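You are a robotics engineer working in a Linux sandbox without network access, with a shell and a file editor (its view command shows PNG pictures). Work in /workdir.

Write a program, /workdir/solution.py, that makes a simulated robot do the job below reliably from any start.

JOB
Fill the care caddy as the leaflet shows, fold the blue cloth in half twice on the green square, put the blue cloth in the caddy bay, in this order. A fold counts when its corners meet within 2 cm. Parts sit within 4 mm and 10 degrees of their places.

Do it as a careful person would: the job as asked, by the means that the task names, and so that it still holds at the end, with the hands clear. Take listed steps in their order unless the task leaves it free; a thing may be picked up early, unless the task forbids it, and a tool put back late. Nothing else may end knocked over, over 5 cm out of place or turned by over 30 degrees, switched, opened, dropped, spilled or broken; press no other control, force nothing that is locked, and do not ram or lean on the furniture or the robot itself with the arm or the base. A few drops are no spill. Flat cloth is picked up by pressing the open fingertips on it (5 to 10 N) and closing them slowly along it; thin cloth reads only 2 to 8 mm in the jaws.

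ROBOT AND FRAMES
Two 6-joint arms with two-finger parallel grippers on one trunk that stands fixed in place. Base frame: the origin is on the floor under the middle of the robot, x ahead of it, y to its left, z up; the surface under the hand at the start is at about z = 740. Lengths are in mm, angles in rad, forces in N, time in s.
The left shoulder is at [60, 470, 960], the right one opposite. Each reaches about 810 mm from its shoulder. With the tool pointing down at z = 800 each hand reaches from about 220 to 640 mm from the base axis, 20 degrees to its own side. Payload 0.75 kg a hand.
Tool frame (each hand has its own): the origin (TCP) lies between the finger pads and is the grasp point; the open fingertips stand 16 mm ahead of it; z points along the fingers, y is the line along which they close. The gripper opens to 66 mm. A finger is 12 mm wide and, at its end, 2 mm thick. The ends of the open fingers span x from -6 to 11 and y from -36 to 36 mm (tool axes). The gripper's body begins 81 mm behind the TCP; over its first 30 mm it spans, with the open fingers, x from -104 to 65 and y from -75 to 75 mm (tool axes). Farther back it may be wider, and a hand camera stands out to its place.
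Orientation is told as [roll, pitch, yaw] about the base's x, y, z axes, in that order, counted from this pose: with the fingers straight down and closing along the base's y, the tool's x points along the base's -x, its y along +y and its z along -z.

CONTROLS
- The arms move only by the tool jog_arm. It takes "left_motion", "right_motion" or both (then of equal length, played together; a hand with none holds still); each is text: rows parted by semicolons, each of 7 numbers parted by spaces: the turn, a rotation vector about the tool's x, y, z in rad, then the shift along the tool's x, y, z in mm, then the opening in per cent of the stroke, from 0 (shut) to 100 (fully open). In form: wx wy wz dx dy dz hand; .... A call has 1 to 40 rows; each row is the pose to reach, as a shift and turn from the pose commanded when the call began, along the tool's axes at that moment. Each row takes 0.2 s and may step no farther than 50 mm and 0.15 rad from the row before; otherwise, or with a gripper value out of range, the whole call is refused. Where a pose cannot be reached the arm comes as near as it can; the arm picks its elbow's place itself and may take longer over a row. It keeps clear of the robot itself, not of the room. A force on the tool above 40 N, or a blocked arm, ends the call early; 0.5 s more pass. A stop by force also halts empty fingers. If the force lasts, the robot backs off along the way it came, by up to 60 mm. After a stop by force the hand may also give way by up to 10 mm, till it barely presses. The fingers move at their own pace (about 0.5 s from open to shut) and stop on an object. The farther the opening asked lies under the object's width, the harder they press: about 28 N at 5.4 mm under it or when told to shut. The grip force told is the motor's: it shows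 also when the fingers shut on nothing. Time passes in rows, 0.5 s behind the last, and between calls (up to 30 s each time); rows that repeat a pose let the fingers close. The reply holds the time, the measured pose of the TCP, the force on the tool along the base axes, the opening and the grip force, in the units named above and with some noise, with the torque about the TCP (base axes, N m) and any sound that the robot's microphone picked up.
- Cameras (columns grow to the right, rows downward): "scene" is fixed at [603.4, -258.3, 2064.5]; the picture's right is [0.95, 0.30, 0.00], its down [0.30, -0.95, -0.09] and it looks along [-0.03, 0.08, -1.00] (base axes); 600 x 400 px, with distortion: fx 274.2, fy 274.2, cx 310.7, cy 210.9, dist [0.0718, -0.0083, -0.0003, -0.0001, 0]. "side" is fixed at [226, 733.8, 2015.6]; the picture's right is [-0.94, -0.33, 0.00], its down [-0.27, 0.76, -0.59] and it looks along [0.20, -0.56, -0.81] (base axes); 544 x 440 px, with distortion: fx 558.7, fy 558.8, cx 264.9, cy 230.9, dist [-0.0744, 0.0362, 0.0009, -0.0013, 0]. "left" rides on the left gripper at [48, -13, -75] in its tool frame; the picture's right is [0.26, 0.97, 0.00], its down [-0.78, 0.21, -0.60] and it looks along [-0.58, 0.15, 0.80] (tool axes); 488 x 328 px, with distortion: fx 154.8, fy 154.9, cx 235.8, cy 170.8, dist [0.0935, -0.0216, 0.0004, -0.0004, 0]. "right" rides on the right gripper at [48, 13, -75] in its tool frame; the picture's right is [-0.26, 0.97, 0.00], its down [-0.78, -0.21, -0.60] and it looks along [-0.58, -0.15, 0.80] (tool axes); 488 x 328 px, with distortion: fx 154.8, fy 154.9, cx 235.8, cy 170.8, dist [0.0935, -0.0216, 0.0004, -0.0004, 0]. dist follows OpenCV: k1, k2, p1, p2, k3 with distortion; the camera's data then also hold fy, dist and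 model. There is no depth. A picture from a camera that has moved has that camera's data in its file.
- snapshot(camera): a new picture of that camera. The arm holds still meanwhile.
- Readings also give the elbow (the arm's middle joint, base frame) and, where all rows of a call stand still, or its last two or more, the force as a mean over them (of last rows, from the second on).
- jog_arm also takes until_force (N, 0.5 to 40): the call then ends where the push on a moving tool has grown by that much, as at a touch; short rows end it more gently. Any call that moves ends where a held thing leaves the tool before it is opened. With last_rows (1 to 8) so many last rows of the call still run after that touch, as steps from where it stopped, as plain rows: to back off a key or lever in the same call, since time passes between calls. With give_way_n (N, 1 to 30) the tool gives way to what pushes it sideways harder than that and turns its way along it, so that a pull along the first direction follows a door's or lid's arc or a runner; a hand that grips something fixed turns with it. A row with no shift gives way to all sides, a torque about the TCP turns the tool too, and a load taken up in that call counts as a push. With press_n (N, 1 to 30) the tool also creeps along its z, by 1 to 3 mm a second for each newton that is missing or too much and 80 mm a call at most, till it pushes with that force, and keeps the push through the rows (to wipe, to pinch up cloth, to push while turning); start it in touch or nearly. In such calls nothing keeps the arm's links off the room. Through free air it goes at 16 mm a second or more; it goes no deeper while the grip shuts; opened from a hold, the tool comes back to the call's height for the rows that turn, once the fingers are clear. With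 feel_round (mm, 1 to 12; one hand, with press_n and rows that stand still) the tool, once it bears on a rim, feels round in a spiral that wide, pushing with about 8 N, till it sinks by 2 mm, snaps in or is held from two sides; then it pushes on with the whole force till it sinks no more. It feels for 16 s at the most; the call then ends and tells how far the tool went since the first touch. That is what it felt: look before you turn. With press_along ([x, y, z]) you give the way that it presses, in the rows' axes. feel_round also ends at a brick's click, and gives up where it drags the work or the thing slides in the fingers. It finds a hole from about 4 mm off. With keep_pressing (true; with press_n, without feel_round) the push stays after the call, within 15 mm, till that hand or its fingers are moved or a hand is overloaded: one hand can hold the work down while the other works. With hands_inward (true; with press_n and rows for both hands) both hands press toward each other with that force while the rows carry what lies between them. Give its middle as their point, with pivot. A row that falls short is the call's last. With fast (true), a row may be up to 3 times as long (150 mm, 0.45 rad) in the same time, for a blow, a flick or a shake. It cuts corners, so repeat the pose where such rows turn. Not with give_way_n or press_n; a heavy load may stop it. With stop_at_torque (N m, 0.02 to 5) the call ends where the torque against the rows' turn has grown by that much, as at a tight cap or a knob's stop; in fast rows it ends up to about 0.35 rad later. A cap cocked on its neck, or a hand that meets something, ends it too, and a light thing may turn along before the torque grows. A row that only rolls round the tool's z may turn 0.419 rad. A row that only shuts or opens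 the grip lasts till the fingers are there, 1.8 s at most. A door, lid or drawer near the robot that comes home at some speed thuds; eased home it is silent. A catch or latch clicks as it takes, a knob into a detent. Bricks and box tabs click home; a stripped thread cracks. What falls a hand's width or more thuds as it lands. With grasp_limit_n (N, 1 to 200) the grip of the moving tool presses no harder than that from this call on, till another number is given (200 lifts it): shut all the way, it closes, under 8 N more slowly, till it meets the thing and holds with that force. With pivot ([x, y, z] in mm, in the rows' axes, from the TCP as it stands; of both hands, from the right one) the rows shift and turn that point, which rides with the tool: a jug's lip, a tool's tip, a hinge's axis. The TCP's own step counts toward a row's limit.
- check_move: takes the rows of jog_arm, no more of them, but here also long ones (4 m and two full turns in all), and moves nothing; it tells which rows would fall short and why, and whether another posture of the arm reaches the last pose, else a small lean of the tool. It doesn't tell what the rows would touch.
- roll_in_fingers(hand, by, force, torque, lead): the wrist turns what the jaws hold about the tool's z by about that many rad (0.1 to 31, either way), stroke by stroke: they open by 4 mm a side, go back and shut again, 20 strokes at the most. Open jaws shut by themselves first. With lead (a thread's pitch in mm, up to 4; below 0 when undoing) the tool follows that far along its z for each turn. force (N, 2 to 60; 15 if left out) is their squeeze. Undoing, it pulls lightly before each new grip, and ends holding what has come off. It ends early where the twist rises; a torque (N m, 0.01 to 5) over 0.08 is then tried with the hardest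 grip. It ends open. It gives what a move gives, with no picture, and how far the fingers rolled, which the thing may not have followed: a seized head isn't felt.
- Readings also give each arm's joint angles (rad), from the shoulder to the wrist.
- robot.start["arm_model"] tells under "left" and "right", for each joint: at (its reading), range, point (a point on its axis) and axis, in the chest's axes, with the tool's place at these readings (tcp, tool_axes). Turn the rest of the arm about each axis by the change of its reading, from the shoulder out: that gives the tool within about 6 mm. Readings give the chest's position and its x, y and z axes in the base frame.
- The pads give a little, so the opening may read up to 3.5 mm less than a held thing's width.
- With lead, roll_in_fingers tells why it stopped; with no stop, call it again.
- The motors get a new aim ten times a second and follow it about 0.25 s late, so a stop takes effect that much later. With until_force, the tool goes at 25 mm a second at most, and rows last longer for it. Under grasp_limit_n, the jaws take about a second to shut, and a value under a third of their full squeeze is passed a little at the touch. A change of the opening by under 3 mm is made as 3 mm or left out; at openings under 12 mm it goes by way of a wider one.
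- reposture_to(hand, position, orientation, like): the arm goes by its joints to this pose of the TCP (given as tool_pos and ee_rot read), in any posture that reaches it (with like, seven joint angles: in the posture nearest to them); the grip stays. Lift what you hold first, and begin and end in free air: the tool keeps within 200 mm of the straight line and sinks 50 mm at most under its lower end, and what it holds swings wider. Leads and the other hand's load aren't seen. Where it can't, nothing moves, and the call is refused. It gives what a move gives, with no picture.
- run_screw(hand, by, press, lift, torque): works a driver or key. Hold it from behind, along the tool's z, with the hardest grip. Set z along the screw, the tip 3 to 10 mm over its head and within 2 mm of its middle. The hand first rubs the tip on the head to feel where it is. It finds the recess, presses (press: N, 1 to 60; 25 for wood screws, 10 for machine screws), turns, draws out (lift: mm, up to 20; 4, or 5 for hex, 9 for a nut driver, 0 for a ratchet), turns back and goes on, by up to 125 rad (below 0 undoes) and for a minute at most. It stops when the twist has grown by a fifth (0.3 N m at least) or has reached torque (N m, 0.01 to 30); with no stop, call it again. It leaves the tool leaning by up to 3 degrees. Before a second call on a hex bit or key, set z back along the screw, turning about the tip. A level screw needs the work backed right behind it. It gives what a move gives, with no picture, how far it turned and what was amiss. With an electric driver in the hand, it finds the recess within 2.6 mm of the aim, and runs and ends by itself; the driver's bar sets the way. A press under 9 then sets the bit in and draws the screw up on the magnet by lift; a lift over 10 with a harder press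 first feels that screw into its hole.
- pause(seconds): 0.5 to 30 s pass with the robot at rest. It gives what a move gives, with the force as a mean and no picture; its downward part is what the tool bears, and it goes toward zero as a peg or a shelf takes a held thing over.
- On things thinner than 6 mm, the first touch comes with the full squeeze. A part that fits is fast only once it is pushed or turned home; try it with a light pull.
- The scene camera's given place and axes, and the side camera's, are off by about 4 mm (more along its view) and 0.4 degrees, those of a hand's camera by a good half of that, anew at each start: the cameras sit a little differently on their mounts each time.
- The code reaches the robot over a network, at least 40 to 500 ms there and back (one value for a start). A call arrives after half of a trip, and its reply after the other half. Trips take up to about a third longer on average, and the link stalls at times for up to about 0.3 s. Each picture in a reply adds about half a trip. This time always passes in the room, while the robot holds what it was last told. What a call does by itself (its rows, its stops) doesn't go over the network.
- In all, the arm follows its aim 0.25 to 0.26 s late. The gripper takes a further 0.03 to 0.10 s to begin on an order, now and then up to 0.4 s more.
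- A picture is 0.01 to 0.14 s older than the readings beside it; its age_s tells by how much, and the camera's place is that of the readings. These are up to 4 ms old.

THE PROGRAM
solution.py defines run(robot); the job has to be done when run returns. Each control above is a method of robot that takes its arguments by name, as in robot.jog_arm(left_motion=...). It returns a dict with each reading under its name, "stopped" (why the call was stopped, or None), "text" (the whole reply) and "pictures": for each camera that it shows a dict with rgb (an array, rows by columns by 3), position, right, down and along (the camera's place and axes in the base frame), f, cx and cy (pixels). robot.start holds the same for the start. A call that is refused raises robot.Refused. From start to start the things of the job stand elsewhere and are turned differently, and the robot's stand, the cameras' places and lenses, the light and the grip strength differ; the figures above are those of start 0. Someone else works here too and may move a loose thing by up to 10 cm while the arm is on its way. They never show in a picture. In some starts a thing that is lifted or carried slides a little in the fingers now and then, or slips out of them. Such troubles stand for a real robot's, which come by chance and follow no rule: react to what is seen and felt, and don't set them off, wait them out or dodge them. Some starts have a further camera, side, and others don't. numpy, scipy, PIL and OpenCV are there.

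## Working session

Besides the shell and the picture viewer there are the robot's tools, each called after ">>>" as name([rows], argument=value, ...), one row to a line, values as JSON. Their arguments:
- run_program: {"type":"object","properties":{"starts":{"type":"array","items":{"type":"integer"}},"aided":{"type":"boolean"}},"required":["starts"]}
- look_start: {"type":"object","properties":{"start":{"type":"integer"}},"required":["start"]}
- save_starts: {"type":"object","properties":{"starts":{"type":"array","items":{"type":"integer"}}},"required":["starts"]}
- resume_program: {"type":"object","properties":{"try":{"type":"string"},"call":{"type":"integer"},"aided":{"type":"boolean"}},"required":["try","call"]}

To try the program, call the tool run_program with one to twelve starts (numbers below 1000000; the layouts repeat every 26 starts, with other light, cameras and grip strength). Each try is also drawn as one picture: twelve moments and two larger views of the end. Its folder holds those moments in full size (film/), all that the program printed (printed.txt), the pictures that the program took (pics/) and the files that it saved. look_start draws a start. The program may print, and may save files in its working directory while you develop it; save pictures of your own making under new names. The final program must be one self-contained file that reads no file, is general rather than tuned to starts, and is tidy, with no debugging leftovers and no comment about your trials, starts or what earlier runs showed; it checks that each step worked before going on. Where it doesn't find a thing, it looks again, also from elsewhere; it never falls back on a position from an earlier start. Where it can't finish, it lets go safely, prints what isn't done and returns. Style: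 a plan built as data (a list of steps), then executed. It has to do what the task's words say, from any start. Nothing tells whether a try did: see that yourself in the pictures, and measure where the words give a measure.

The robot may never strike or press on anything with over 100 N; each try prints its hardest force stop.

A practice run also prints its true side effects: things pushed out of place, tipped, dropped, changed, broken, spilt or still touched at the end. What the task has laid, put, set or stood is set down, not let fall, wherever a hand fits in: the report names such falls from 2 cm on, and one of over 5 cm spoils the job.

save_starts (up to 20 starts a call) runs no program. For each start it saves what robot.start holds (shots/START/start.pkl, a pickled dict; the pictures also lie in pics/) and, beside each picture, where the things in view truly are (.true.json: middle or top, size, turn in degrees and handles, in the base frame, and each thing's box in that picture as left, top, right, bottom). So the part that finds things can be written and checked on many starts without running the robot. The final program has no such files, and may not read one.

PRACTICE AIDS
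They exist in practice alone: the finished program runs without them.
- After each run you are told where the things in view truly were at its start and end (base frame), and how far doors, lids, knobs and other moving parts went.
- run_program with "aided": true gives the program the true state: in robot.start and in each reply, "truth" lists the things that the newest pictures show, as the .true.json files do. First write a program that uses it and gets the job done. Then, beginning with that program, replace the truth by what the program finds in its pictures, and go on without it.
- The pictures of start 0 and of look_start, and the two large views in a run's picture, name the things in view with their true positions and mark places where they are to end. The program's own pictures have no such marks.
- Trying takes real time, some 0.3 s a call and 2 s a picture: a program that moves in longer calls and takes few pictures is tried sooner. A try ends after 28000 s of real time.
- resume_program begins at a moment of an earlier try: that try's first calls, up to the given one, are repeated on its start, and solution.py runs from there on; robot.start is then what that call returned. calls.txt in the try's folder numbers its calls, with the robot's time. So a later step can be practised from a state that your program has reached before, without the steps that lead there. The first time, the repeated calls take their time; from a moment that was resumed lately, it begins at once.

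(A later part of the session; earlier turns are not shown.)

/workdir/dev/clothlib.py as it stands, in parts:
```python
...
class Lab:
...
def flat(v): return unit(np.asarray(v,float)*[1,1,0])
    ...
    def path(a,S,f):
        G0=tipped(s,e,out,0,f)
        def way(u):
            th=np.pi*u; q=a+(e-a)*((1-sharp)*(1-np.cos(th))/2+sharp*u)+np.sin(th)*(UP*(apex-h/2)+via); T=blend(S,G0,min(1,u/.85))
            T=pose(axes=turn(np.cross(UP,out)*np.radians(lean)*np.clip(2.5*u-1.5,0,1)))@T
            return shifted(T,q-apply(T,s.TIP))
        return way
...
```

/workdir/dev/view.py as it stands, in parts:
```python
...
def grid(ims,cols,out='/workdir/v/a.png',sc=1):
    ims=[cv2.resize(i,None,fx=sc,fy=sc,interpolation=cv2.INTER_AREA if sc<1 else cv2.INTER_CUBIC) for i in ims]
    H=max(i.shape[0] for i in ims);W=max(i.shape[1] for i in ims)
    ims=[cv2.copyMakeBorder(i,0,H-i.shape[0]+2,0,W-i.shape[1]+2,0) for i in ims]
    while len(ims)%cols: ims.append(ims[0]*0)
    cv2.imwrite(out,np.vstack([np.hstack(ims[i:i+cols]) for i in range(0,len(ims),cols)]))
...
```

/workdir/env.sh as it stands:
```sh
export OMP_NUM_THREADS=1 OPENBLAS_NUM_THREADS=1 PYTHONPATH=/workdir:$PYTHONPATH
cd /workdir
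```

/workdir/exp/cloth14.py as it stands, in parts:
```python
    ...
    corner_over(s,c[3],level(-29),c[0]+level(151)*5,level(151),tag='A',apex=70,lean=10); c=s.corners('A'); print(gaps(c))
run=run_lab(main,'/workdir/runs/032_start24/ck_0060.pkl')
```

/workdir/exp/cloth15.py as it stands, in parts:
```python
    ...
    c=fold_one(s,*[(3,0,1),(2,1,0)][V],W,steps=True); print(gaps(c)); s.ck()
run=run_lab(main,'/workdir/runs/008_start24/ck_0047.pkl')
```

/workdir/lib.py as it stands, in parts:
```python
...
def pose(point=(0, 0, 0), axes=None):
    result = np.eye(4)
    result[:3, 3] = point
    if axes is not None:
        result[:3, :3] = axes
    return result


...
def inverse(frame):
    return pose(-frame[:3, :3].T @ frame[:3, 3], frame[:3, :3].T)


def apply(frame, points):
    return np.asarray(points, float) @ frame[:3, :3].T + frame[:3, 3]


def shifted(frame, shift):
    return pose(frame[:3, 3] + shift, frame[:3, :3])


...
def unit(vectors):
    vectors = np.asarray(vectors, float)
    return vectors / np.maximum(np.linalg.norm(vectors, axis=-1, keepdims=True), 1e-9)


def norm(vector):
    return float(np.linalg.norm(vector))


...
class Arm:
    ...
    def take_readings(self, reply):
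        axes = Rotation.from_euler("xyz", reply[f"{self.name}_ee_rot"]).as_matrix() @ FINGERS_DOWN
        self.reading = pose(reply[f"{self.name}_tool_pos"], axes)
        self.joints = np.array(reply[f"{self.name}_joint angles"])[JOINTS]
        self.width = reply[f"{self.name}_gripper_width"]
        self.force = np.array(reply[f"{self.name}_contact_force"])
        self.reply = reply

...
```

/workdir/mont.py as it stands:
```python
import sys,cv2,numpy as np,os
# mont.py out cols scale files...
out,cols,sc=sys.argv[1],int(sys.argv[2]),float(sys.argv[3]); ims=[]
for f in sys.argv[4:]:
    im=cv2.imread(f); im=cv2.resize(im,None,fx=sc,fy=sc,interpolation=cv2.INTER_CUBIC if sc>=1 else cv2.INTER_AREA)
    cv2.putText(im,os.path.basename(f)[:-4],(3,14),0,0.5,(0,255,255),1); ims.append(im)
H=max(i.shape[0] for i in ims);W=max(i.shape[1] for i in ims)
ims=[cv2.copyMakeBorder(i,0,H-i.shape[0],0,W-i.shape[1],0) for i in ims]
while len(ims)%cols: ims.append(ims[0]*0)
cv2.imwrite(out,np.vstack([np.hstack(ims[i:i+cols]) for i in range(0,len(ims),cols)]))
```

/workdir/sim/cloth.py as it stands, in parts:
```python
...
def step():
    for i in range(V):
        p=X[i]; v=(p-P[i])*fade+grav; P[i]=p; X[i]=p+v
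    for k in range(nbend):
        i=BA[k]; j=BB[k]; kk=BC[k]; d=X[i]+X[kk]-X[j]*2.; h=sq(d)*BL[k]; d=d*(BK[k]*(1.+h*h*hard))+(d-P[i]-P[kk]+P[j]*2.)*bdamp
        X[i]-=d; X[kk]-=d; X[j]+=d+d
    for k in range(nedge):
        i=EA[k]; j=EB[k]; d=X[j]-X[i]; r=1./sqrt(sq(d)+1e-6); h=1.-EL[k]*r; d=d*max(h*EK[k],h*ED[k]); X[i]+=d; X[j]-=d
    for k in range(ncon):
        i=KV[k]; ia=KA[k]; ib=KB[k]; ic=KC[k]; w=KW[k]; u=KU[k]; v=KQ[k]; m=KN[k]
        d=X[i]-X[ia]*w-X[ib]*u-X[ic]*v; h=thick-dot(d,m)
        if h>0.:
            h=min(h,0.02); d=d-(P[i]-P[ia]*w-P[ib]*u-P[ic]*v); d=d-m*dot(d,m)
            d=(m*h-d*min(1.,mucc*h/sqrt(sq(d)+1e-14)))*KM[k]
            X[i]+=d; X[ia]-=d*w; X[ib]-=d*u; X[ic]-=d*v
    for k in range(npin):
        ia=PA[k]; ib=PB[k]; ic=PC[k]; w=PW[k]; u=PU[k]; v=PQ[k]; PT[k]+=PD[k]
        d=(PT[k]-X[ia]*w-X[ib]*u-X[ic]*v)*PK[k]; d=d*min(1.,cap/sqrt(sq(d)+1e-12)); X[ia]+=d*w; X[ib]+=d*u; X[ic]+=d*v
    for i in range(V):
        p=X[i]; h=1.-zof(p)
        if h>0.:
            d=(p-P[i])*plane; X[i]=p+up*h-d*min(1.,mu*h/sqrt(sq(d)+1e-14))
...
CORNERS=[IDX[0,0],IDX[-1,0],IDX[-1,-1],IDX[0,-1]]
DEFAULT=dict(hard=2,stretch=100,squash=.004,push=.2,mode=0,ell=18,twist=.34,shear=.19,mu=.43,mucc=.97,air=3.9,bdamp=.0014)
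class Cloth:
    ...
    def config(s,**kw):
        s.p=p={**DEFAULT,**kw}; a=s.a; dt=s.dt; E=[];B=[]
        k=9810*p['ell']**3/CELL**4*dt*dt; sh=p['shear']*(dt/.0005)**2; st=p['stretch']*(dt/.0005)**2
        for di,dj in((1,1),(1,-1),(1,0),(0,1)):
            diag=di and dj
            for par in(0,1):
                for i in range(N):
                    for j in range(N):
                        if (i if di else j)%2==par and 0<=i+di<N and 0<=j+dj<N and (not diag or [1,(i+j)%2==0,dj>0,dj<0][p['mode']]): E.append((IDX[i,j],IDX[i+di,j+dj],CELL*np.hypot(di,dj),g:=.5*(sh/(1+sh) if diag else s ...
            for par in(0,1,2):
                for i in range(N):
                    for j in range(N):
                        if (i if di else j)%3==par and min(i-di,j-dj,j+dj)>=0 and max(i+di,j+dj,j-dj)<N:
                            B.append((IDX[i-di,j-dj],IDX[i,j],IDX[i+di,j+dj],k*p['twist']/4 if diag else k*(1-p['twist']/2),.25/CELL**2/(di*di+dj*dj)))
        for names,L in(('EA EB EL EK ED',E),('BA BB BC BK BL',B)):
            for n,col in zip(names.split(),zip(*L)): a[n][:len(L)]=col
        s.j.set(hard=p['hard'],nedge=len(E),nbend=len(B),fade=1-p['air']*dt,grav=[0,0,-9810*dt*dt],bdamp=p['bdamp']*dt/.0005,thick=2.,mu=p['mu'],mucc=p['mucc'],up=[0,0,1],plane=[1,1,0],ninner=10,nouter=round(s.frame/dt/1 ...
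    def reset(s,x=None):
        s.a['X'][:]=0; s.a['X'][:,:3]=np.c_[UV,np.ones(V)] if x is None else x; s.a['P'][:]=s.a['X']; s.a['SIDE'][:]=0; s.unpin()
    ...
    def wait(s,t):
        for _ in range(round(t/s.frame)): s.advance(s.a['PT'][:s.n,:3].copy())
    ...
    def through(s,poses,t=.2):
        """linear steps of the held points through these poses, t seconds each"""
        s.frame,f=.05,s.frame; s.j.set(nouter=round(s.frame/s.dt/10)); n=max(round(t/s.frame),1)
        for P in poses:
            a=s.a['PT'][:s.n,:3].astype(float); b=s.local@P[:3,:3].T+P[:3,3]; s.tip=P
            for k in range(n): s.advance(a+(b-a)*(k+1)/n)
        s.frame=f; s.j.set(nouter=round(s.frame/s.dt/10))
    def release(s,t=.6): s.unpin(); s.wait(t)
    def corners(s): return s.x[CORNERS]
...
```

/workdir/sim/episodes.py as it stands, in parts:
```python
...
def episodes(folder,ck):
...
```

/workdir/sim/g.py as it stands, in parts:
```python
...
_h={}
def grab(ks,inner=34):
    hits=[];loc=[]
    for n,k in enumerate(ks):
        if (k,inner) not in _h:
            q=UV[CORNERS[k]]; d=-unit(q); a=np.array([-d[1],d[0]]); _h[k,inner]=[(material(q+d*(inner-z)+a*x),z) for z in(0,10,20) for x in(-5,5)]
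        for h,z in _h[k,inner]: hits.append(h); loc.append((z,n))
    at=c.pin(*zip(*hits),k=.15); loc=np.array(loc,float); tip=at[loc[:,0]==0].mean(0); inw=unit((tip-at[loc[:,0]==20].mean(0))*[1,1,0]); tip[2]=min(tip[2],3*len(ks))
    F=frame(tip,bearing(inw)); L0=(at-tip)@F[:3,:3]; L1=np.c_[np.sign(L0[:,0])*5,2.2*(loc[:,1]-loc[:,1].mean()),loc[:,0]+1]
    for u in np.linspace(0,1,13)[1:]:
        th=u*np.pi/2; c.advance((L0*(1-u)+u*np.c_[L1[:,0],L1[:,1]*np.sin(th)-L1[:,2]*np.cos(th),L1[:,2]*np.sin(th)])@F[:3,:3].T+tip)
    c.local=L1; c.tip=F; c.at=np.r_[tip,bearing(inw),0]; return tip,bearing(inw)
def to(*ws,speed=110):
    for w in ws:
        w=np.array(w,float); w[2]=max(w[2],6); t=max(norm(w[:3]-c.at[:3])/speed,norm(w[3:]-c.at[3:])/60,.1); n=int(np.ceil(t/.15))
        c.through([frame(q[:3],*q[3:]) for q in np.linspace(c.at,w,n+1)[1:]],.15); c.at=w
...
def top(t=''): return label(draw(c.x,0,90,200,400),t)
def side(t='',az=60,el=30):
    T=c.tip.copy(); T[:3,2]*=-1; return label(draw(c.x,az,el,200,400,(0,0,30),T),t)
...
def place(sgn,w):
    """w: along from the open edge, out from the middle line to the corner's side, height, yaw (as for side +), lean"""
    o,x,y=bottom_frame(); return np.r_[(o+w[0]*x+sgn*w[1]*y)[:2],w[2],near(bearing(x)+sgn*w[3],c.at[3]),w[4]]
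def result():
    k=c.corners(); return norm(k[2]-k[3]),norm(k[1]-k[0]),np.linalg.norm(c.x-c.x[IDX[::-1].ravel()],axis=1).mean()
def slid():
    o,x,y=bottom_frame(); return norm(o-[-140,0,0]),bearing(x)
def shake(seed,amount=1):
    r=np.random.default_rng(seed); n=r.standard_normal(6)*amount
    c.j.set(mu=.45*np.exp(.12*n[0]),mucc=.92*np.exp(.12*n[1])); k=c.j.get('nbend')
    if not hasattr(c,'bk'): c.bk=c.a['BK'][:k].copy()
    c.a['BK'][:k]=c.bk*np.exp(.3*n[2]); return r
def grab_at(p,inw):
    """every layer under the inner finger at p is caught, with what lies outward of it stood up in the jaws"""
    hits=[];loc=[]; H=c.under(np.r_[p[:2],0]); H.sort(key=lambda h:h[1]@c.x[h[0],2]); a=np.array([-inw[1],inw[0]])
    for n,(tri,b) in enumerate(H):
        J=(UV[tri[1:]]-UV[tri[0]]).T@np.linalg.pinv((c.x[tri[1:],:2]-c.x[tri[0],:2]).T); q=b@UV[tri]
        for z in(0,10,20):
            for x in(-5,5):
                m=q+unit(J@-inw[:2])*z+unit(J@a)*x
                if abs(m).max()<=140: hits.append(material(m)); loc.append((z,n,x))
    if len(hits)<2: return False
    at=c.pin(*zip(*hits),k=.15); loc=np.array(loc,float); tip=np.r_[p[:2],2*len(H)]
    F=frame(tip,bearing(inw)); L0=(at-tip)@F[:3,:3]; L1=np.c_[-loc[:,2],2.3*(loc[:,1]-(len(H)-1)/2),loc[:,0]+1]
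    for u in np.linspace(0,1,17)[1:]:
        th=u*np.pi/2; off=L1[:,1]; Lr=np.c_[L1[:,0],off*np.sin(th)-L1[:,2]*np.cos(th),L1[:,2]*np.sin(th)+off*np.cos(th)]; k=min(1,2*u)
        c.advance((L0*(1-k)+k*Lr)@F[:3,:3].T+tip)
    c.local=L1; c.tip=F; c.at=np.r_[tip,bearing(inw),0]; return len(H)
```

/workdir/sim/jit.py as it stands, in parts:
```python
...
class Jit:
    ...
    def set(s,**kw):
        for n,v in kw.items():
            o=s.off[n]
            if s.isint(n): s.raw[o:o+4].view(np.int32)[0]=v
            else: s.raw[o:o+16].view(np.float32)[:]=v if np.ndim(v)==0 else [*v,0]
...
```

```bash
. /workdir/env.sh; cat > t.py <<'E'
from dev.clothlib import *
def dump(run,ck,first,last,base=0):
    n,(L,R,cal,off),tr,_=pickle.load(open(f'/workdir/runs/{run}/{ck}','rb')); st,log=pickle.load(open(f'/workdir/runs/{base or run}/log.pkl','rb'))
    c=np.array(tr['blue cloth']['own_corners'])+off; m=(c[3]+c[0])/2; u=flat(c[0]-c[1]); inw=unit(np.cross(u,UP)-u)
    for k,(name,kw,r) in list(enumerate(log))[first:last]:
        if name!='jog_arm': continue
        R.take_readings(r); T=R.tool; t=apply(T,[2,0,16])
        print(k,len(kw['right_motion'].split(';')),kw.get('press_n'),np.round([(t-m)@inw,(t-m)@np.cross(UP,inw),t[2]-TABLE],1),'y.inw %.2f tilt %.1f side %.1f w %.1f'%(T[:3,1]@inw,np.degrees(T[:3,1]@inw*T[2,1]),np.degrees(T[2,0]),R.width),R.force)
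dump('037_start1','ck_0065.pkl',65,74); dump('037_start1','ck_0065.pkl',0,9,'038_start1')
E
python t.py
```

```text
66 11 None [13.5  2.4 50.4] y.inw -1.00 tilt 4.3 side 0.1 w 52.8 [1.7 1.4 3.8]
67 6 None [12.1 -0.4 13. ] y.inw -1.00 tilt 4.2 side 0.3 w 52.8 [-1.8 -0.4  4. ]
68 8 7 [11.9  0.7  2.5] y.inw -1.00 tilt 4.1 side 0.1 w 52.8 [-3.7 -3.1 21.7]
69 10 7 [40.   2.8  2.6] y.inw -1.00 tilt 4.3 side -0.1 w 1.8 [-6.6 -1.5 14.3]
70 21 None [ 205.9 -118.5   60.8] y.inw -0.22 tilt 1.7 side 0.0 w 1.8 [-8.2  2.1  1.1]
72 7 None [ 182.8 -170.    27.5] y.inw -0.08 tilt -1.3 side -0.2 w 1.8 [ 1.9 -1.1  5.6]
73 1 None [ 182.9 -173.8   26.7] y.inw -0.08 tilt -1.3 side -0.2 w 1.8 [ 0.3 -0.6  4.1]
1 11 None [17.6  1.9 51.4] y.inw -1.00 tilt 4.5 side 0.1 w 50.8 [1.  0.  4.8]
2 6 None [17.2  2.4 14.9] y.inw -1.00 tilt 4.0 side -0.1 w 50.8 [2.2 0.5 4.9]
3 1 None [16.5 -0.3 14.2] y.inw -1.00 tilt 4.0 side 0.1 w 50.8 [2.  0.4 0.6]
4 8 7 [15.8 -1.8  2.2] y.inw -1.00 tilt 3.9 side 0.6 w 50.8 [-5.8 -3.7 27.2]
5 10 7 [42.4 -0.6  2.4] y.inw -1.00 tilt 4.0 side 0.4 w 3.1 [-4.6 -0.3 12. ]
6 6 None [53.4  2.1 46.3] y.inw -1.00 tilt 4.1 side 0.4 w 2.8 [-0.5  0.8 -8. ]
8 5 None [36.4  4.1 37. ] y.inw -1.00 tilt 4.3 side 0.4 w 2.8 [1.7 0.9 4.4]
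```

```bash
. /workdir/env.sh; cat sim/episodes.py sim/fit.py | cut -c1-260
```

```text
"""turn run logs into episodes: start corners + events in the frame of the truth"""
import sys,glob,pickle,re; sys.path.insert(0,'/workdir')
from lib import *
TIP=pose([2,0,16.])
def episodes(folder,ck):
    n,state,truth,_=pickle.load(open(ck,'rb')); L,R,cal=state[:3]; off=(cal.square[:3,3]-truth['green square']['top'])*[1,1,0]
    st,log=pickle.load(open(folder+'/log.pkl','rb')); ev=[]; c0=np.array(truth['blue cloth']['own_corners'])+off; held=False; opening=66
    def tool(r): R.take_readings(r); return R.tool@TIP
    prev=tool(st)
    for name,kw,r in log:
        for t in r.get('truth',[]) or []:
            if t['name']=='blue cloth' and name=='snapshot':
                c=np.array(t['own_corners'])+off
                if ev: ev.append(('see',c,t['top_z']))
                else: c0=c
        if name!='jog_arm' or 'right_motion' not in kw: continue
        rows=np.array([x.split() for x in kw['right_motion'].split(';')],float); now=tool(r); o=rows[:,6]*.66
        if 'press_n' in kw and o[-1]==0 and opening>5:
            if R.width>.8: ev.append(('pinch',now,opening,R.width)); held=True
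            else: ev.append(('miss',))
        elif held and o[0]>1: ev.append(('release',)); held=False
        elif held:
            P=[prev@inverse(TIP)@pose(x[3:6],turn(x[:3]))@TIP for x in rows]; dp=now[:3,3]-P[-1][:3,3]; dr=turn_vector(now@inverse(P[-1]))
            P=[prev]+[pose(p[:3,3]+dp*(k+1)/len(P),turn(dr*(k+1)/len(P))@p[:3,:3]) for k,p in enumerate(P)]; ev.append(('move',P))
            if R.width<.5: ev.append(('miss',)); held=False
        elif 'press_n' in kw and norm((now-prev)[:2,3])>8: ev.append(('slide',prev,now,opening))
        prev=now; opening=o[-1]
    return c0,ev
if __name__=='__main__':
    out={}
    for f in sorted(glob.glob('/workdir/runs/0*')):
        k=int(f.split('/')[-1][:3])
        if k<9: continue
        try: c0,ev=episodes(f,'/workdir/runs/008_'+f.split('_')[-1]+'/ck_0047.pkl')
        except Exception as e: print(f,repr(e)); continue
        out[k]=c0,ev; print(k,' '.join(e[0][:2] for e in ev))
    pickle.dump(out,open('/workdir/sim/episodes.pkl','wb'))
import sys,pickle; sys.path.insert(0,'/workdir')
from sim.cloth import *
from sim.cma import cma
from lib import blend,tool_pose,shifted,pose
from dev.view import grid,label
EP=pickle.load(open('/workdir/sim/episodes.pkl','rb')); c=Cloth()
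def start(c0):
    m=c0[:,:2].mean(0); U=UV[CORNERS]; H=(c0[:,:2]-m).T@U; a=np.arctan2(H[1,0]-H[0,1],H[0,0]+H[1,1]); Rm=np.array([[np.cos(a),-np.sin(a)],[np.sin(a),np.cos(a)]])
    return np.c_[UV@Rm.T,np.ones(V)],np.r_[m,740]
def play(k,shrink,verbose=False):
    c0,ev=EP[k]; x,o=start(c0); c.reset(x); err=[]; done=False
    for e in ev:
        if e[0]=='miss' or (done and e[0]!='see'): break
        if e[0]=='pinch': c.pinch(shifted(e[1],-o),e[2]-shrink,.8)
        elif e[0]=='move':
            P=[shifted(p,-o) for p in e[1]]; n=len(P)-1
            c.through(P[1:]); c.wait(.3)
        elif e[0]=='release': c.release(); done=True
        elif e[0]=='see':
            d=np.linalg.norm(c.corners()+o-e[1],axis=1); err.append(np.sqrt(d+4).mean())
            if verbose and (done or verbose>1): print(k,'real',(e[1]-o).round().astype(int).tolist(),e[2]-740,'sim',c.corners().round().astype(int).tolist(),round(c.x[:,2].max()))
            if done:
                j=np.argmin(np.linalg.norm(c0[:,:2]-ev[0][1][:2,3],axis=1)); err+=[np.sqrt(d[j]+4)]*(k>12)+[np.sqrt(2*abs(e[2]-740-c.x[:,2].max())+4)]; break
    return np.mean(err)**2-4
KEYS=[10,11,12,13,14,15,18,19,20,21,22]
def par(z): return dict(ell=19*np.exp(.25*z[0]),twist=float(np.clip(.5+.4*z[1],0,1.9)),shear=.15*np.exp(z[2]),mu=.5*np.exp(.5*z[3]),mucc=.6*np.exp(.5*z[4]),air=3*np.exp(z[5]),bdamp=min(.002*np.exp(z[6]),.03),squash=.003*np.exp(1.2*z[8]),push=.15*np.exp(1.2*z[9
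def f(z):
    p,sh=par(z); c.config(**p); return np.nan_to_num(np.mean([play(k,sh) for k in KEYS]),nan=99)+.1*z@z
if __name__=='__main__':
    z=cma(f,np.zeros(10),1,20,lam=16,show=5); p,sh=par(z); print({k:round(float(v),4) for k,v in p.items()},sh); c.config(**p); ims=[]
    for k in KEYS: e=play(k,sh,True); ims.append(label(draw(c.x,size=200),'%d %.0f'%(k,e)))
    grid(ims,6)
```

```bash
. /workdir/env.sh; python - <<'E'
s=open('sim/cloth.py').read()
s=s.replace("        X[i]-=d; X[kk]-=d; X[j]+=d+d\n","        e1=X[i]-X[kk]; e1=e1*(BK[k]*spread*h/sqrt(sq(e1)+1.))\n        X[i]+=e1-d; X[kk]-=d+e1; X[j]+=d+d\n")
s=s.replace("DEFAULT=dict(hard=2,","DEFAULT=dict(spread=0,hard=2,").replace("s.j.set(hard=p['hard'],","s.j.set(spread=p['spread']*CELL,hard=p['hard'],")
open('sim/cloth.py','w').write(s)
E
grep -n "def set\|def get\|scalar\|kind" sim/jit.py | head -20
cat > sim/fit2.py <<'E'
from sim.g import *
from sim.episodes import episodes
from lib import shifted,inverse
import pickle,os
def load():
    EP={}
    for k in('032_start24','033_start24','035_start24'): EP[k]=episodes('/workdir/runs/'+k,'/workdir/runs/008_start24/ck_0047.pkl')
    EP['032_start24']=(EP['032_start24'][0],EP['032_start24'][1][:[e[0] for e in EP['032_start24'][1]].index('release')+2]+episodes('/workdir/runs/034_start24','/workdir/runs/032_start24/ck_0060.pkl')[1])
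    import glob
    for f in sorted(glob.glob('/workdir/runs/037_*'))+[f for p in EXTRA for f in sorted(glob.glob('/workdir/runs/'+p))]:
        ck=sorted(glob.glob(f+'/ck_*'))[1]; EP[os.path.basename(f)]=episodes(f,ck,int(ck[-8:-4]))
    return EP
EXTRA=[]
if not os.path.exists('/workdir/sim/ep2.pkl'): pickle.dump(load(),open('/workdir/sim/ep2.pkl','wb'))
EP=pickle.load(open('/workdir/sim/ep2.pkl','rb'))
def start(c0):
    m=c0[:,:2].mean(0); U=UV[CORNERS]; H=(c0[:,:2]-m).T@U; a=np.arctan2(H[1,0]-H[0,1],H[0,0]+H[1,1]); Rm=np.array([[np.cos(a),-np.sin(a)],[np.sin(a),np.cos(a)]])
    return np.c_[UV@Rm.T,np.ones(V)],np.r_[m,740]
def play(k,verbose=False,pinches=1):
    c0,ev=EP[k]; see=[e for e in ev if e[0]=='see'][0][1]; first=[e for e in ev if e[0]=='pinch'][0]; A=np.linalg.norm(c0[:,:2]-first[1][:2,3],axis=1).argmin()
    x,o=start(c0); x[:,:2]+=(see-c0)[(A+2)%4,:2]*(norm((see-c0)[(A+2)%4,:2])<15); c.reset(x); err=[]; n=0; held=False
    for e in ev:
        if e[0]=='miss': break
        if e[0]=='pinch':
            n+=1
            if n>pinches: break
            T=shifted(e[1],-o); j=np.linalg.norm(c.corners()[:,:2]-T[:2,3],axis=1).argmin() if n==1 else 2; grab([j],34)
            M=inverse(pose(T[:3,3],T[:3,:3]))@pose(T[:3,3],c.tip[:3,:3]); held=True
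        elif e[0]=='move': c.through([shifted(p,-o)@M for p in e[1][1:]]); c.wait(.3)
        elif e[0]=='release': c.release(); held=False
        elif e[0]=='see':
            d=np.linalg.norm(c.corners()+o-e[1],axis=1); err.append(np.sqrt(d+4).mean())
            if verbose: print(k,'real',(e[1]-o).round().astype(int).tolist(),e[2]-740,'sim',c.corners().round().astype(int).tolist(),round(c.x[:,2].max()))
            if not held:
                err.append(.5*np.sqrt(abs(e[2]-740-c.x[:,2].max())+4)+1)
                if n>=pinches: break
    return np.mean(err)**2-4
def par(z): return dict(ell=17*np.exp(.2*z[0]),twist=float(np.clip(.34+.3*z[1],0,1.9)),shear=.19*np.exp(.8*z[2]),mu=.43*np.exp(.35*z[3]),mucc=.9*np.exp(.35*z[4]),spread=1.*np.exp(.8*z[5]),bdamp=min(.0014*np.exp(z[6]),.03),squash=.004*np.exp(1.2*z[7]),hard=max(0,1+z[8]),air=3.9*np.exp(.7*z[9]))
def f(z):
    c.config(**par(z)); return np.nan_to_num(np.mean([play(k) for k in EP]),nan=99)+.1*z@z
def report(z,best):
    p=par(z); print({k:round(float(v),4) for k,v in p.items()},flush=True); pickle.dump(p,open('/workdir/sim/par2.pkl','wb'))
if __name__=='__main__':
    if sys.argv[1]=='show':
        c.config(**(pickle.load(open('/workdir/sim/par2.pkl','rb')) if len(sys.argv)<3 else eval(sys.argv[2]))); ims=[]
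        for k in EP: e=play(k,True); ims.append(top('%s %.0f'%(k[:3],e)))
        grid(ims,7,'v/b.png')
    else: cma(f,np.zeros(10),1,int(sys.argv[1]),lam=20,show=4,report=report)
E
sed -i "s/def episodes(folder,ck):/def episodes(folder,ck,skip=0):/; s/    prev=tool(st)$/    prev=tool(st); log=log[skip:]/" sim/episodes.py; time python sim/fit2.py show "dict(spread=1,hard=1,ell=17)"
```

```text
1:"""Tiny x86-64 compiler. Every float is a 4-lane vector (scalars are broadcast); names starting with i,j,k,n are ints."""
5:        s.off={}; s.kind={}; s.top=0; s.consts=consts; s.init=[]
6:        for name,(kind,n) in arrays.items(): s.kind[name]=kind; s.off[name]=s.alloc(n*(16 if kind=='v' else 4))
17:    def set(s,**kw):
22:    def get(s,n): o=s.off[n]; return s.raw[o:o+4].view(np.int32)[0] if s.isint(n) else s.raw[o:o+12].view(np.float32).copy()
44:        if isinstance(x,ast.Subscript): return s.kind[x.value.id]=='i'
52:        if s.kind[x.value.id]=='v': s.op([3],r,('r',r)); return ('x',r,3,s.off[x.value.id])
62:        if isinstance(x,ast.Name) or (isinstance(x,ast.Subscript) and s.kind[x.value.id]=='v'):
68:        if isinstance(x,ast.Subscript) and s.kind[x.value.id]=='f': s.op([15,0x10],r,s.addr(x,g),[0xF3]); s.shuf(r,r,0)
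96:            if isinstance(t,ast.Subscript) and s.kind[t.value.id]=='f': s.op([15,0x11],0,s.addr(t,0),[0xF3])
032_start24 real [[-189, 138, 1], [-111, -132, 1], [16, -94, 3], [-121, 128, 22]] 27.0 sim [[-185, 151, 1], [-70, -105, 1], [39, -46, 3], [-125, 135, 49]] 49
032_start24 real [[-189, 138, 1], [-111, -132, 1], [17, -96, 3], [-128, 130, 2]] 20.0 sim [[-185, 150, 1], [-70, -105, 1], [38, -47, 3], [-159, 125, 3]] 46
033_start24 real [[-78, 126, 1], [-184, -136, 1], [-123, -116, 31], [94, 12, 1]] 31.0 sim [[-80, 108, 1], [-176, -155, 1], [-119, -121, 53], [37, 51, 3]] 53
033_start24 real [[-78, 126, 1], [-184, -136, 1], [-139, -116, 3], [94, 12, 1]] 28.0 sim [[-80, 108, 1], [-176, -155, 1], [-162, -126, 3], [37, 51, 3]] 45
035_start24 real [[-131, 152, 1], [-135, -130, 1], [149, -136, 1], [-1, 4, 96]] 96.0 sim [[-129, 150, 1], [-135, -130, 1], [145, -135, 1], [-1, 5, 124]] 124
035_start24 real [[-131, 152, 1], [-135, -130, 1], [103, -164, 3], [-78, -20, 110]] 110.0 sim [[-129, 150, 1], [-135, -130, 1], [70, -177, 1], [-68, -14, 135]] 135
035_start24 real [[-131, 152, 1], [-135, -130, 1], [-16, -188, 1], [-128, 28, 96]] 96.0 sim [[-128, 150, 1], [-135, -130, 1], [-53, -184, 1], [-116, 25, 123]] 123
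035_start24 real [[-131, 154, 1], [-136, -128, 1], [-109, -142, 2], [-114, 130, 27]] 27.0 sim [[-129, 153, 1], [-137, -126, 1], [-140, -124, 1], [-113, 141, 52]] 52
035_start24 real [[-131, 154, 1], [-136, -128, 1], [-109, -142, 2], [-122, 138, 3]] 20.0 sim [[-129, 153, 1], [-137, -126, 1], [-140, -125, 3], [-134, 155, 3]] 15
037_start1 real [[-147, 137, 1], [-123, -142, 1], [-46, -198, 1], [-132, 25, 103]] 103.0 sim [[-145, 136, 1], [-123, -143, 1], [-55, -189, 1], [-128, 19, 123]] 123
037_start1 real [[-146, 143, 1], [-128, -137, 1], [-163, -130, 1], [-130, 135, 33]] 33.0 sim [[-146, 144, 1], [-129, -136, 1], [-160, -122, 1], [-137, 142, 50]] 50
037_start1 real [[-146, 143, 1], [-128, -137, 1], [-163, -130, 1], [-149, 147, 2]] 19.0 sim [[-146, 144, 1], [-129, -136, 1], [-160, -122, 1], [-153, 157, 1]] 18
037_start18 real [[-129, 154, 1], [-133, -127, 1], [-20, -177, 1], [-124, 27, 96]] 96.0 sim [[-120, 157, 1], [-134, -123, 1], [-50, -181, 1], [-117, 31, 119]] 119
037_start18 real [[-140, 182, 1], [-143, -99, 1], [-89, -119, 1], [-115, 145, 26]] 38.0 sim [[-122, 169, 1], [-141, -110, 1], [-147, -106, 1], [-114, 158, 46]] 46
037_start18 real [[-140, 182, 1], [-143, -99, 1], [-89, -120, 1], [-114, 152, 2]] 35.0 sim [[-122, 169, 1], [-141, -110, 1], [-148, -106, 1], [-129, 173, 3]] 17
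037_start19 real [[-124, 156, 1], [-142, -125, 1], [-70, -175, 1], [-126, 47, 101]] 101.0 sim [[-127, 153, 1], [-141, -126, 1], [-75, -182, 1], [-127, 34, 119]] 119
037_start19 real [[-118, 214, 1], [-170, -63, 1], [-162, -75, 2], [-102, 155, 30]] 43.0 sim [[-124, 166, 1], [-149, -113, 1], [-168, -102, 1], [-118, 158, 48]] 48
037_start19 real [[-118, 214, 1], [-170, -63, 1], [-162, -75, 2], [-94, 164, 3]] 41.0 sim [[-124, 166, 1], [-149, -113, 1], [-168, -103, 1], [-133, 174, 3]] 18
037_start5 real [[-110, 167, 1], [-148, -112, 1], [-90, -177, 1], [-116, 46, 99]] 101.0 sim [[-120, 162, 1], [-148, -117, 1], [-101, -175, 1], [-136, 44, 120]] 120
037_start5 real [[-108, 170, 1], [-148, -109, 1], [-180, -85, 1], [-82, 147, 29]] 29.0 sim [[-119, 166, 1], [-150, -112, 1], [-187, -88, 1], [-113, 167, 48]] 48
037_start5 real [[-108, 170, 1], [-148, -109, 1], [-178, -86, 1], [-94, 163, 17]] 18.0 sim [[-119, 166, 1], [-150, -112, 1], [-187, -89, 1], [-126, 184, 1]] 18
real	0m4.125s
user	0m3.582s
sys	0m0.366s
```

```bash
. /workdir/env.sh; python - <<'E'
import cv2,numpy as np
ims=[cv2.imread(f'runs/037_start{k}/shots.png') for k in(1,5,18,19)]
cv2.imwrite('v/b.png',np.hstack([i[:295,295:590] for i in ims]))
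print([i.shape for i in ims])
E
```

```text
[(590, 590, 3), (590, 590, 3), (590, 590, 3), (295, 590, 3)]
```

View /workdir/v/b.png

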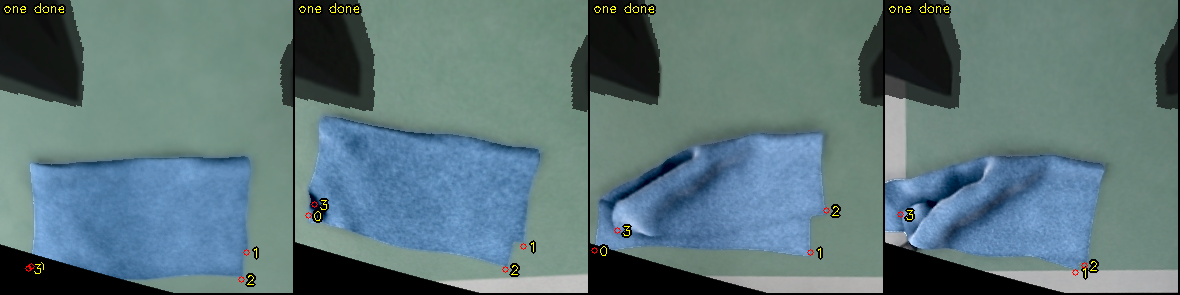

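```bash
. /workdir/env.sh; python - <<'E'
s=open('sim/g.py').read()
s=s.replace("def grab(ks,inner=34):","def grab(ks,inner=28):").replace("for z in(0,10,20) for x in(-5,5)]\n        for h,z","for z in(0,6,12) for x in(-5,5)]\n        for h,z").replace("inw=unit((tip-at[loc[:,0]==20].mean(0))","inw=unit((tip-at[loc[:,0]==12].mean(0))")
open('sim/g.py','w').write(s)
s=open('sim/fit2.py').read()
s=s.replace("grab([j],34)","grab([j],INNER[0])").replace("EXTRA=[]","EXTRA=[]; INNER=[28]")
s=s.replace("d=np.linalg.norm(c.corners()+o-e[1],axis=1); err","d=np.linalg.norm((c.corners()+o-e[1])*[1,1,0],axis=1); err")
s=s.replace("    c.config(**par(z)); return","    INNER[0]=int(np.clip(round(28+4*z[10]),18,38)); c.config(**par(z)); return").replace("np.zeros(10)","np.zeros(11)").replace("p=par(z); print(","p=par(z); print(28+4*z[10],")
s=s.replace("[play(k) for k in EP]","[play(k,pinches=1+(k[:3]=='032')) for k in EP]")
open('sim/fit2.py','w').write(s)
E
time python sim/fit2.py 16
```

```text
it 4 best 14.3 median 15.3 sigma 0.74 t 130
26.64268109118806 {'ell': 16.4162, 'twist': 0.4701, 'shear': 0.1514, 'mu': 0.3782, 'mucc': 0.9375, 'spread': 1.1219, 'bdamp': 0.0021, 'squash': 0.005, 'hard': 0.8614, 'air': 5.4209}
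it 8 best 14.3 median 15.3 sigma 0.78 t 267
25.714464550539976 {'ell': 16.3321, 'twist': 0.3549, 'shear': 0.1776, 'mu': 0.3915, 'mucc': 1.2696, 'spread': 0.812, 'bdamp': 0.0025, 'squash': 0.005, 'hard': 2.2312, 'air': 1.9645}
it 12 best 13.1 median 15.3 sigma 0.65 t 411
22.570502020069426 {'ell': 17.264, 'twist': 0.5206, 'shear': 0.146, 'mu': 0.4352, 'mucc': 1.2079, 'spread': 0.9161, 'bdamp': 0.0021, 'squash': 0.0031, 'hard': 1.431, 'air': 3.6133}
it 16 best 13.6 median 14.6 sigma 0.46 t 547
24.501757619028826 {'ell': 15.0911, 'twist': 0.5395, 'shear': 0.1456, 'mu': 0.3818, 'mucc': 1.1777, 'spread': 0.8312, 'bdamp': 0.0027, 'squash': 0.0026, 'hard': 1.0153, 'air': 3.435}
real	9m7.857s
user	17m47.879s
sys	0m0.213s
```

```bash
. /workdir/env.sh; python - <<'E'
s=open('sim/cloth.py').read()
s=s.replace("DEFAULT=dict(spread=0,hard=2,stretch=100,squash=.004,push=.2,mode=0,ell=18,twist=.34,shear=.19,mu=.43,mucc=.97,air=3.9,bdamp=.0014)","DEFAULT=dict(spread=.9,hard=1.2,stretch=100,squash=.0035,push=.2,mode=0,ell=16,twist=.5,shear=.15,mu=.39,mucc=1.12,air=3.5,bdamp=.0023)")
open('sim/cloth.py','w').write(s)
s=open('sim/g.py').read()
a=s.index('def shake'); b=s.index('def grab_at')
s=s[:a]+'''_cfg={}
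def shake(seed,amount=1):
    """one of 48 variants of the cloth; returns a generator for the other noise"""
    k=seed%48
    if k not in _cfg:
        r=np.random.default_rng(k+1000); n=r.standard_normal(7).clip(-1.7,1.7)
        c.config(ell=15.5*np.exp(.15*n[0]),mu=.4*np.exp(.12*n[1]),mucc=1.1*np.exp(.12*n[2]),shear=.15*np.exp(.6*n[3]),twist=.5+.15*n[4],spread=.9*np.exp(.3*n[5]),squash=.0035*np.exp(.8*n[6]),mode=k%4)
        _cfg[k]=c.p,{q:c.j.get(q) for q in('nedge','nbend')},{q:c.a[q].copy() for q in 'EA EB EL EK ED BA BB BC BK BL'.split()}
    p,cnt,arr=_cfg[k]; c.p=p; c.j.set(**{q:int(v) for q,v in cnt.items()},mu=p['mu'],mucc=p['mucc'],spread=p['spread']*CELL)
    for q,v in arr.items(): c.a[q][:]=v
    return np.random.default_rng(seed)
'''+s[b:]
open('sim/g.py','w').write(s)
E
cat > t.py <<'E'
from sim.g import *
import multiprocessing as mp
W1=[[140,5,87,205,0],[56,-22,101,205,-22],[6,30,86,151,-18],[18,128,16,115,25]]
def job(seed):
    r=shake(seed); c.reset(); grab([2],int(r.choice([22,25,28]))); w=np.array(W1,float); w[:,:3]+=r.normal(0,3,(4,3))
    for q in [place(1,q) for q in w[:3]]: to(q,speed=85)
    to(place(1,w[3])); c.release(.6); return top('%.0f %.0f %.0f e%.0f m%d'%(*result(),c.p['ell'],c.p['mode']))[40:190]
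grid(mp.Pool(2).map(job,range(18)),6,'v/b.png')
E
python t.py
```

```text
(no output)
```

View /workdir/v/b.png

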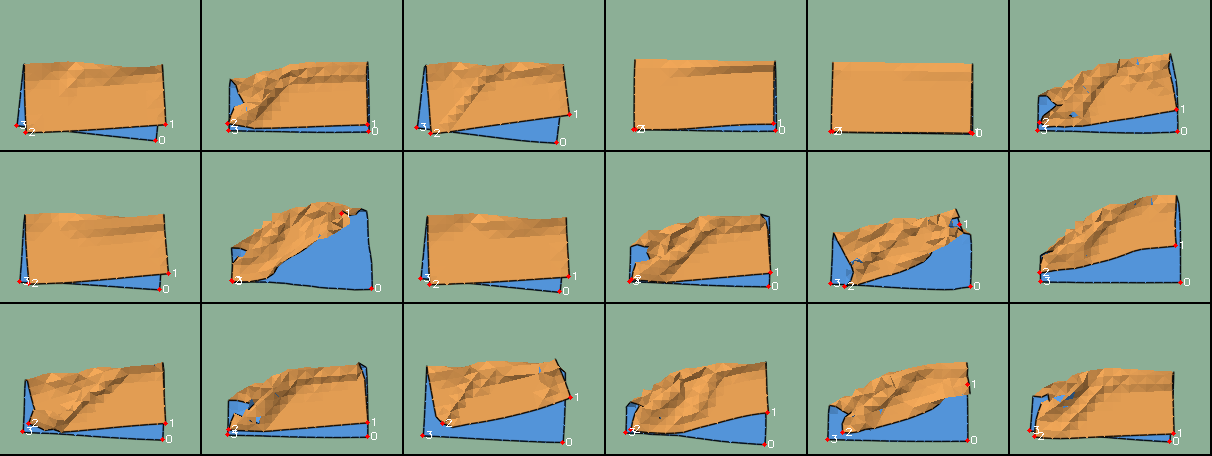

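```bash
. /workdir/env.sh; cat > sim/cma.py <<'E'
import numpy as np,multiprocessing as mp,time
def cma(f,x0,sigma,iters,lam=16,seed=0,show=5,pool=True,report=None,seeded=False):
    """seeded: f(x,seed) with one seed for a whole generation"""
    rng=np.random.default_rng(seed); n=len(x0); m=np.array(x0,float); mu=lam//2; w=np.log(mu+.5)-np.log(np.arange(1,mu+1)); w/=w.sum(); me=1/(w@w)
    cc=(4+me/n)/(n+4+2*me/n); cs=(me+2)/(n+me+5); c1=2/((n+1.3)**2+me); cm=min(1-c1,2*(me-2+1/me)/((n+2)**2+me)); ds=1+cs+2*max(0,np.sqrt((me-1)/(n+1))-1)
    C=np.eye(n); pc=np.zeros(n); ps=np.zeros(n); chi=np.sqrt(n)*(1-1/(4*n)); P=mp.Pool(2) if pool else None; t=time.time(); hist=[]; ms=[]
    for it in range(iters):
        e,B=np.linalg.eigh(C); D=np.sqrt(e.clip(1e-12)); Z=rng.standard_normal((lam,n)); Z[lam//2:]=-Z[:lam//2] if seeded else Z[lam//2:]; Y=Z*D@B.T; X=m+sigma*Y
        args=[(x,it+1000*seed) if seeded else (x,) for x in X]
        F=np.array(P.starmap(f,args,1) if P else [f(*a) for a in args]); o=np.argsort(F)[:mu]; y=w@Y[o]; m=m+sigma*y; hist.append(np.median(F)); ms.append(m)
        ps=(1-cs)*ps+np.sqrt(cs*(2-cs)*me)*B@(w@Z[o]); pc=(1-cc)*pc+np.sqrt(cc*(2-cc)*me)*y
        C=(1-c1-cm)*C+c1*np.outer(pc,pc)+cm*(Y[o].T*w)@Y[o]; sigma*=np.exp(cs/ds*(np.linalg.norm(ps)/chi-1))
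        if seeded: sigma=max(sigma,.3)
        if show and(it%show==show-1): print(f'it {it+1} best {F.min():.1f} median {np.mean(hist[-show:]):.1f} sigma {sigma:.2f} t {time.time()-t:.0f}',flush=True); report and report(np.mean(ms[-8:],0) if seeded else m,X[o[0]])
    if P: P.close()
    return m
E
cat > sim/o4.py <<'E'
from sim.g import *
import pickle
NAME=sys.argv[2] if len(sys.argv)>2 else 'S'
X0=np.array({'S':[140,10,100,205,0, 50,-10,115,200,0, 35,70,125,170,0, 60,125,85,140,0, 20,122,16,125,20, 0.],
 'H':[190,30,140,205,0, 100,-30,160,200,0, 20,0,140,180,0, 10,110,100,150,0, 20,122,16,125,20, 0.]}[NAME])
S=np.array([30,30,22,20,10]*4+[5,5,3,12,8,.25])
def path(z):
    p=X0+S*z; W=p[:-1].reshape(5,5).copy(); W[:4,4]=W[:4,4].clip(-20,20); W[4,4]=np.clip(W[4,4],0,28); W[4,2]=np.clip(W[4,2],12,28); return W,np.clip(100*np.exp(p[-1]),60,170)
def run(z,seed,ims=None):
    W,speed=path(z); r=shake(seed); c.reset(); grab([2],int(r.choice([22,25,28]))); W[:,:3]+=r.normal(0,2,(5,3))
    for w in [place(1,w) for w in W[:4]]: to(w,speed=speed); ims is not None and ims.append(side(az=70))
    to(place(1,W[4]),speed=speed); c.release(.4); g=result(); ims is not None and ims.append(top('%.0f %.0f %.0f'%g))
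    return np.sqrt(g[0]+.7*g[1]+1.5*g[2]+.15*abs(slid()[1])+.05*slid()[0])
def f(z,it): return np.mean([run(z,it*2+k) for k in range(2)])**2+.03*z@z
def report(z,best):
    pickle.dump(z,open(f'sim/o4{NAME}.pkl','wb')); W,speed=path(z); ims=[]; print(W.round().astype(int).tolist(),round(speed)); out=[]
    for seed in range(12): run(z,seed,ims if seed<3 else None); out.append('%.0f/%.0f/%.0f'%result())
    print(*out,flush=True); grid(ims,5,f'v/o4{NAME}.png')
if __name__=='__main__': cma(f,np.zeros(len(S)),1,int(sys.argv[1]),lam=24,show=25,report=report,seeded=True,pool=False)
E
nohup python sim/o4.py 150 S > v/o4S.txt 2>&1 &
nohup python sim/o4.py 150 H > v/o4H.txt 2>&1 &
sleep 1; python - <<'E'
import json,glob
j=json.load(open(glob.glob('/workdir/shots/4/pics/*scene*true.json')[0])); 
for t in (j if isinstance(j,list) else j['things']):
    if any(k in t['name'] for k in('brush','grease','oil','cloth')): print(t)
E
```

```text
{'name': 'grease tub', 'centre': [367.0, 28.0, 764.0], 'size': [44.0, 44.0, 48.0], 'yaw': -104.0, 'tilt': 0, 'foot_top_z': [740.0, 788.0], 'box': [240, 272, 258, 289]}
{'name': 'oil bottle', 'centre': [392.0, -140.0, 786.0], 'size': [32.0, 32.0, 90.0], 'yaw': 179.0, 'tilt': 2, 'foot_top_z': [741.0, 832.0], 'box': [301, 253, 312, 268]}
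{'name': 'red nozzle brush', 'centre': [344.0, -177.0, 793.0], 'size': [20.0, 20.0, 107.0], 'yaw': -105.0, 'tilt': 0, 'foot_top_z': [740.0, 847.0], 'box': [319, 266, 327, 280]}
{'name': 'yellow nozzle brush', 'centre': [366.0, -239.0, 750.0], 'size': [20.0, 20.0, 107.0], 'yaw': -28.0, 'tilt': 93, 'foot_top_z': [732.0, 767.0], 'box': [323, 255, 360, 273]}
{'name': 'purple nozzle brush', 'centre': [425.0, -86.0, 793.0], 'size': [20.0, 20.0, 107.0], 'yaw': -86.0, 'tilt': 0, 'foot_top_z': [740.0, 847.0], 'box': [282, 245, 290, 258]}
{'name': 'grease tub lid', 'centre': [307.0, 176.0, 746.0], 'size': [48.0, 48.0, 13.0], 'yaw': 113.0, 'tilt': 0, 'foot_top_z': [740.0, 753.0], 'box': [189, 303, 208, 322]}
{'name': 'oil bottle cap', 'centre': [300.0, -16.0, 749.0], 'size': [18.0, 18.0, 25.0], 'yaw': 131.0, 'tilt': 90, 'foot_top_z': [740.0, 758.0], 'box': [263, 298, 274, 307]}
{'name': 'blue cloth', 'centre': [523.0, -220.0, 741.0], 'corners': [[343.0, -123.0, 741.0], [422.0, -391.0, 741.0], [694.0, -316.0, 741.0], [613.0, -47.0, 743.0]], 'top_z': 743.0, 'own_corners': [[343.0, -123.0, 741.0], [422.0, -391.0, 741.0], [694.0, -316.0, 741.0], [613.0, -47.0, 743.0]], 'lies_open': 1.0, 'box': [264, 159, 376, 280]}
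```

```bash
. /workdir/env.sh; python mont.py v/b.png 3 1 shots/4/pics/000_scene.png shots/4/pics/000_left.png shots/4/pics/000_right.png; ls shots/4/pics runs/037_start5/pics | head -60 | tr '\n' ' '
```

```text
runs/037_start5/pics: 000_left.json 000_left.png 000_right.json 000_right.png 000_scene.json 000_scene.png 000_side.json 000_side.png 004_left.json 004_left.png 007_left.json 007_left.png 009_left.json 009_left.png 012_left.json 012_left.png 014_left.json 014_left.png 017_left.json 017_left.png 020_left.json 020_left.png 025_right.json 025_right.png 027_right.json 027_right.png 030_right.json 030_right.png 032_right.json 032_right.png 036_right.json 036_right.png 039_right.json 039_right.png 041_right.json 041_right.png 044_right.json 044_right.png 047_right.json 047_right.png 050_right.json 050_right.png 053_scene.json 053_scene.png 062_right.json 062_right.png 063_right.json 063_right.png 072_right.json 072_right.png 075_right.json 075_right.png 079_right.json 079_right.png 080_right.json 080_right.png 088_right.json 088_right.png 091_right.json 
```

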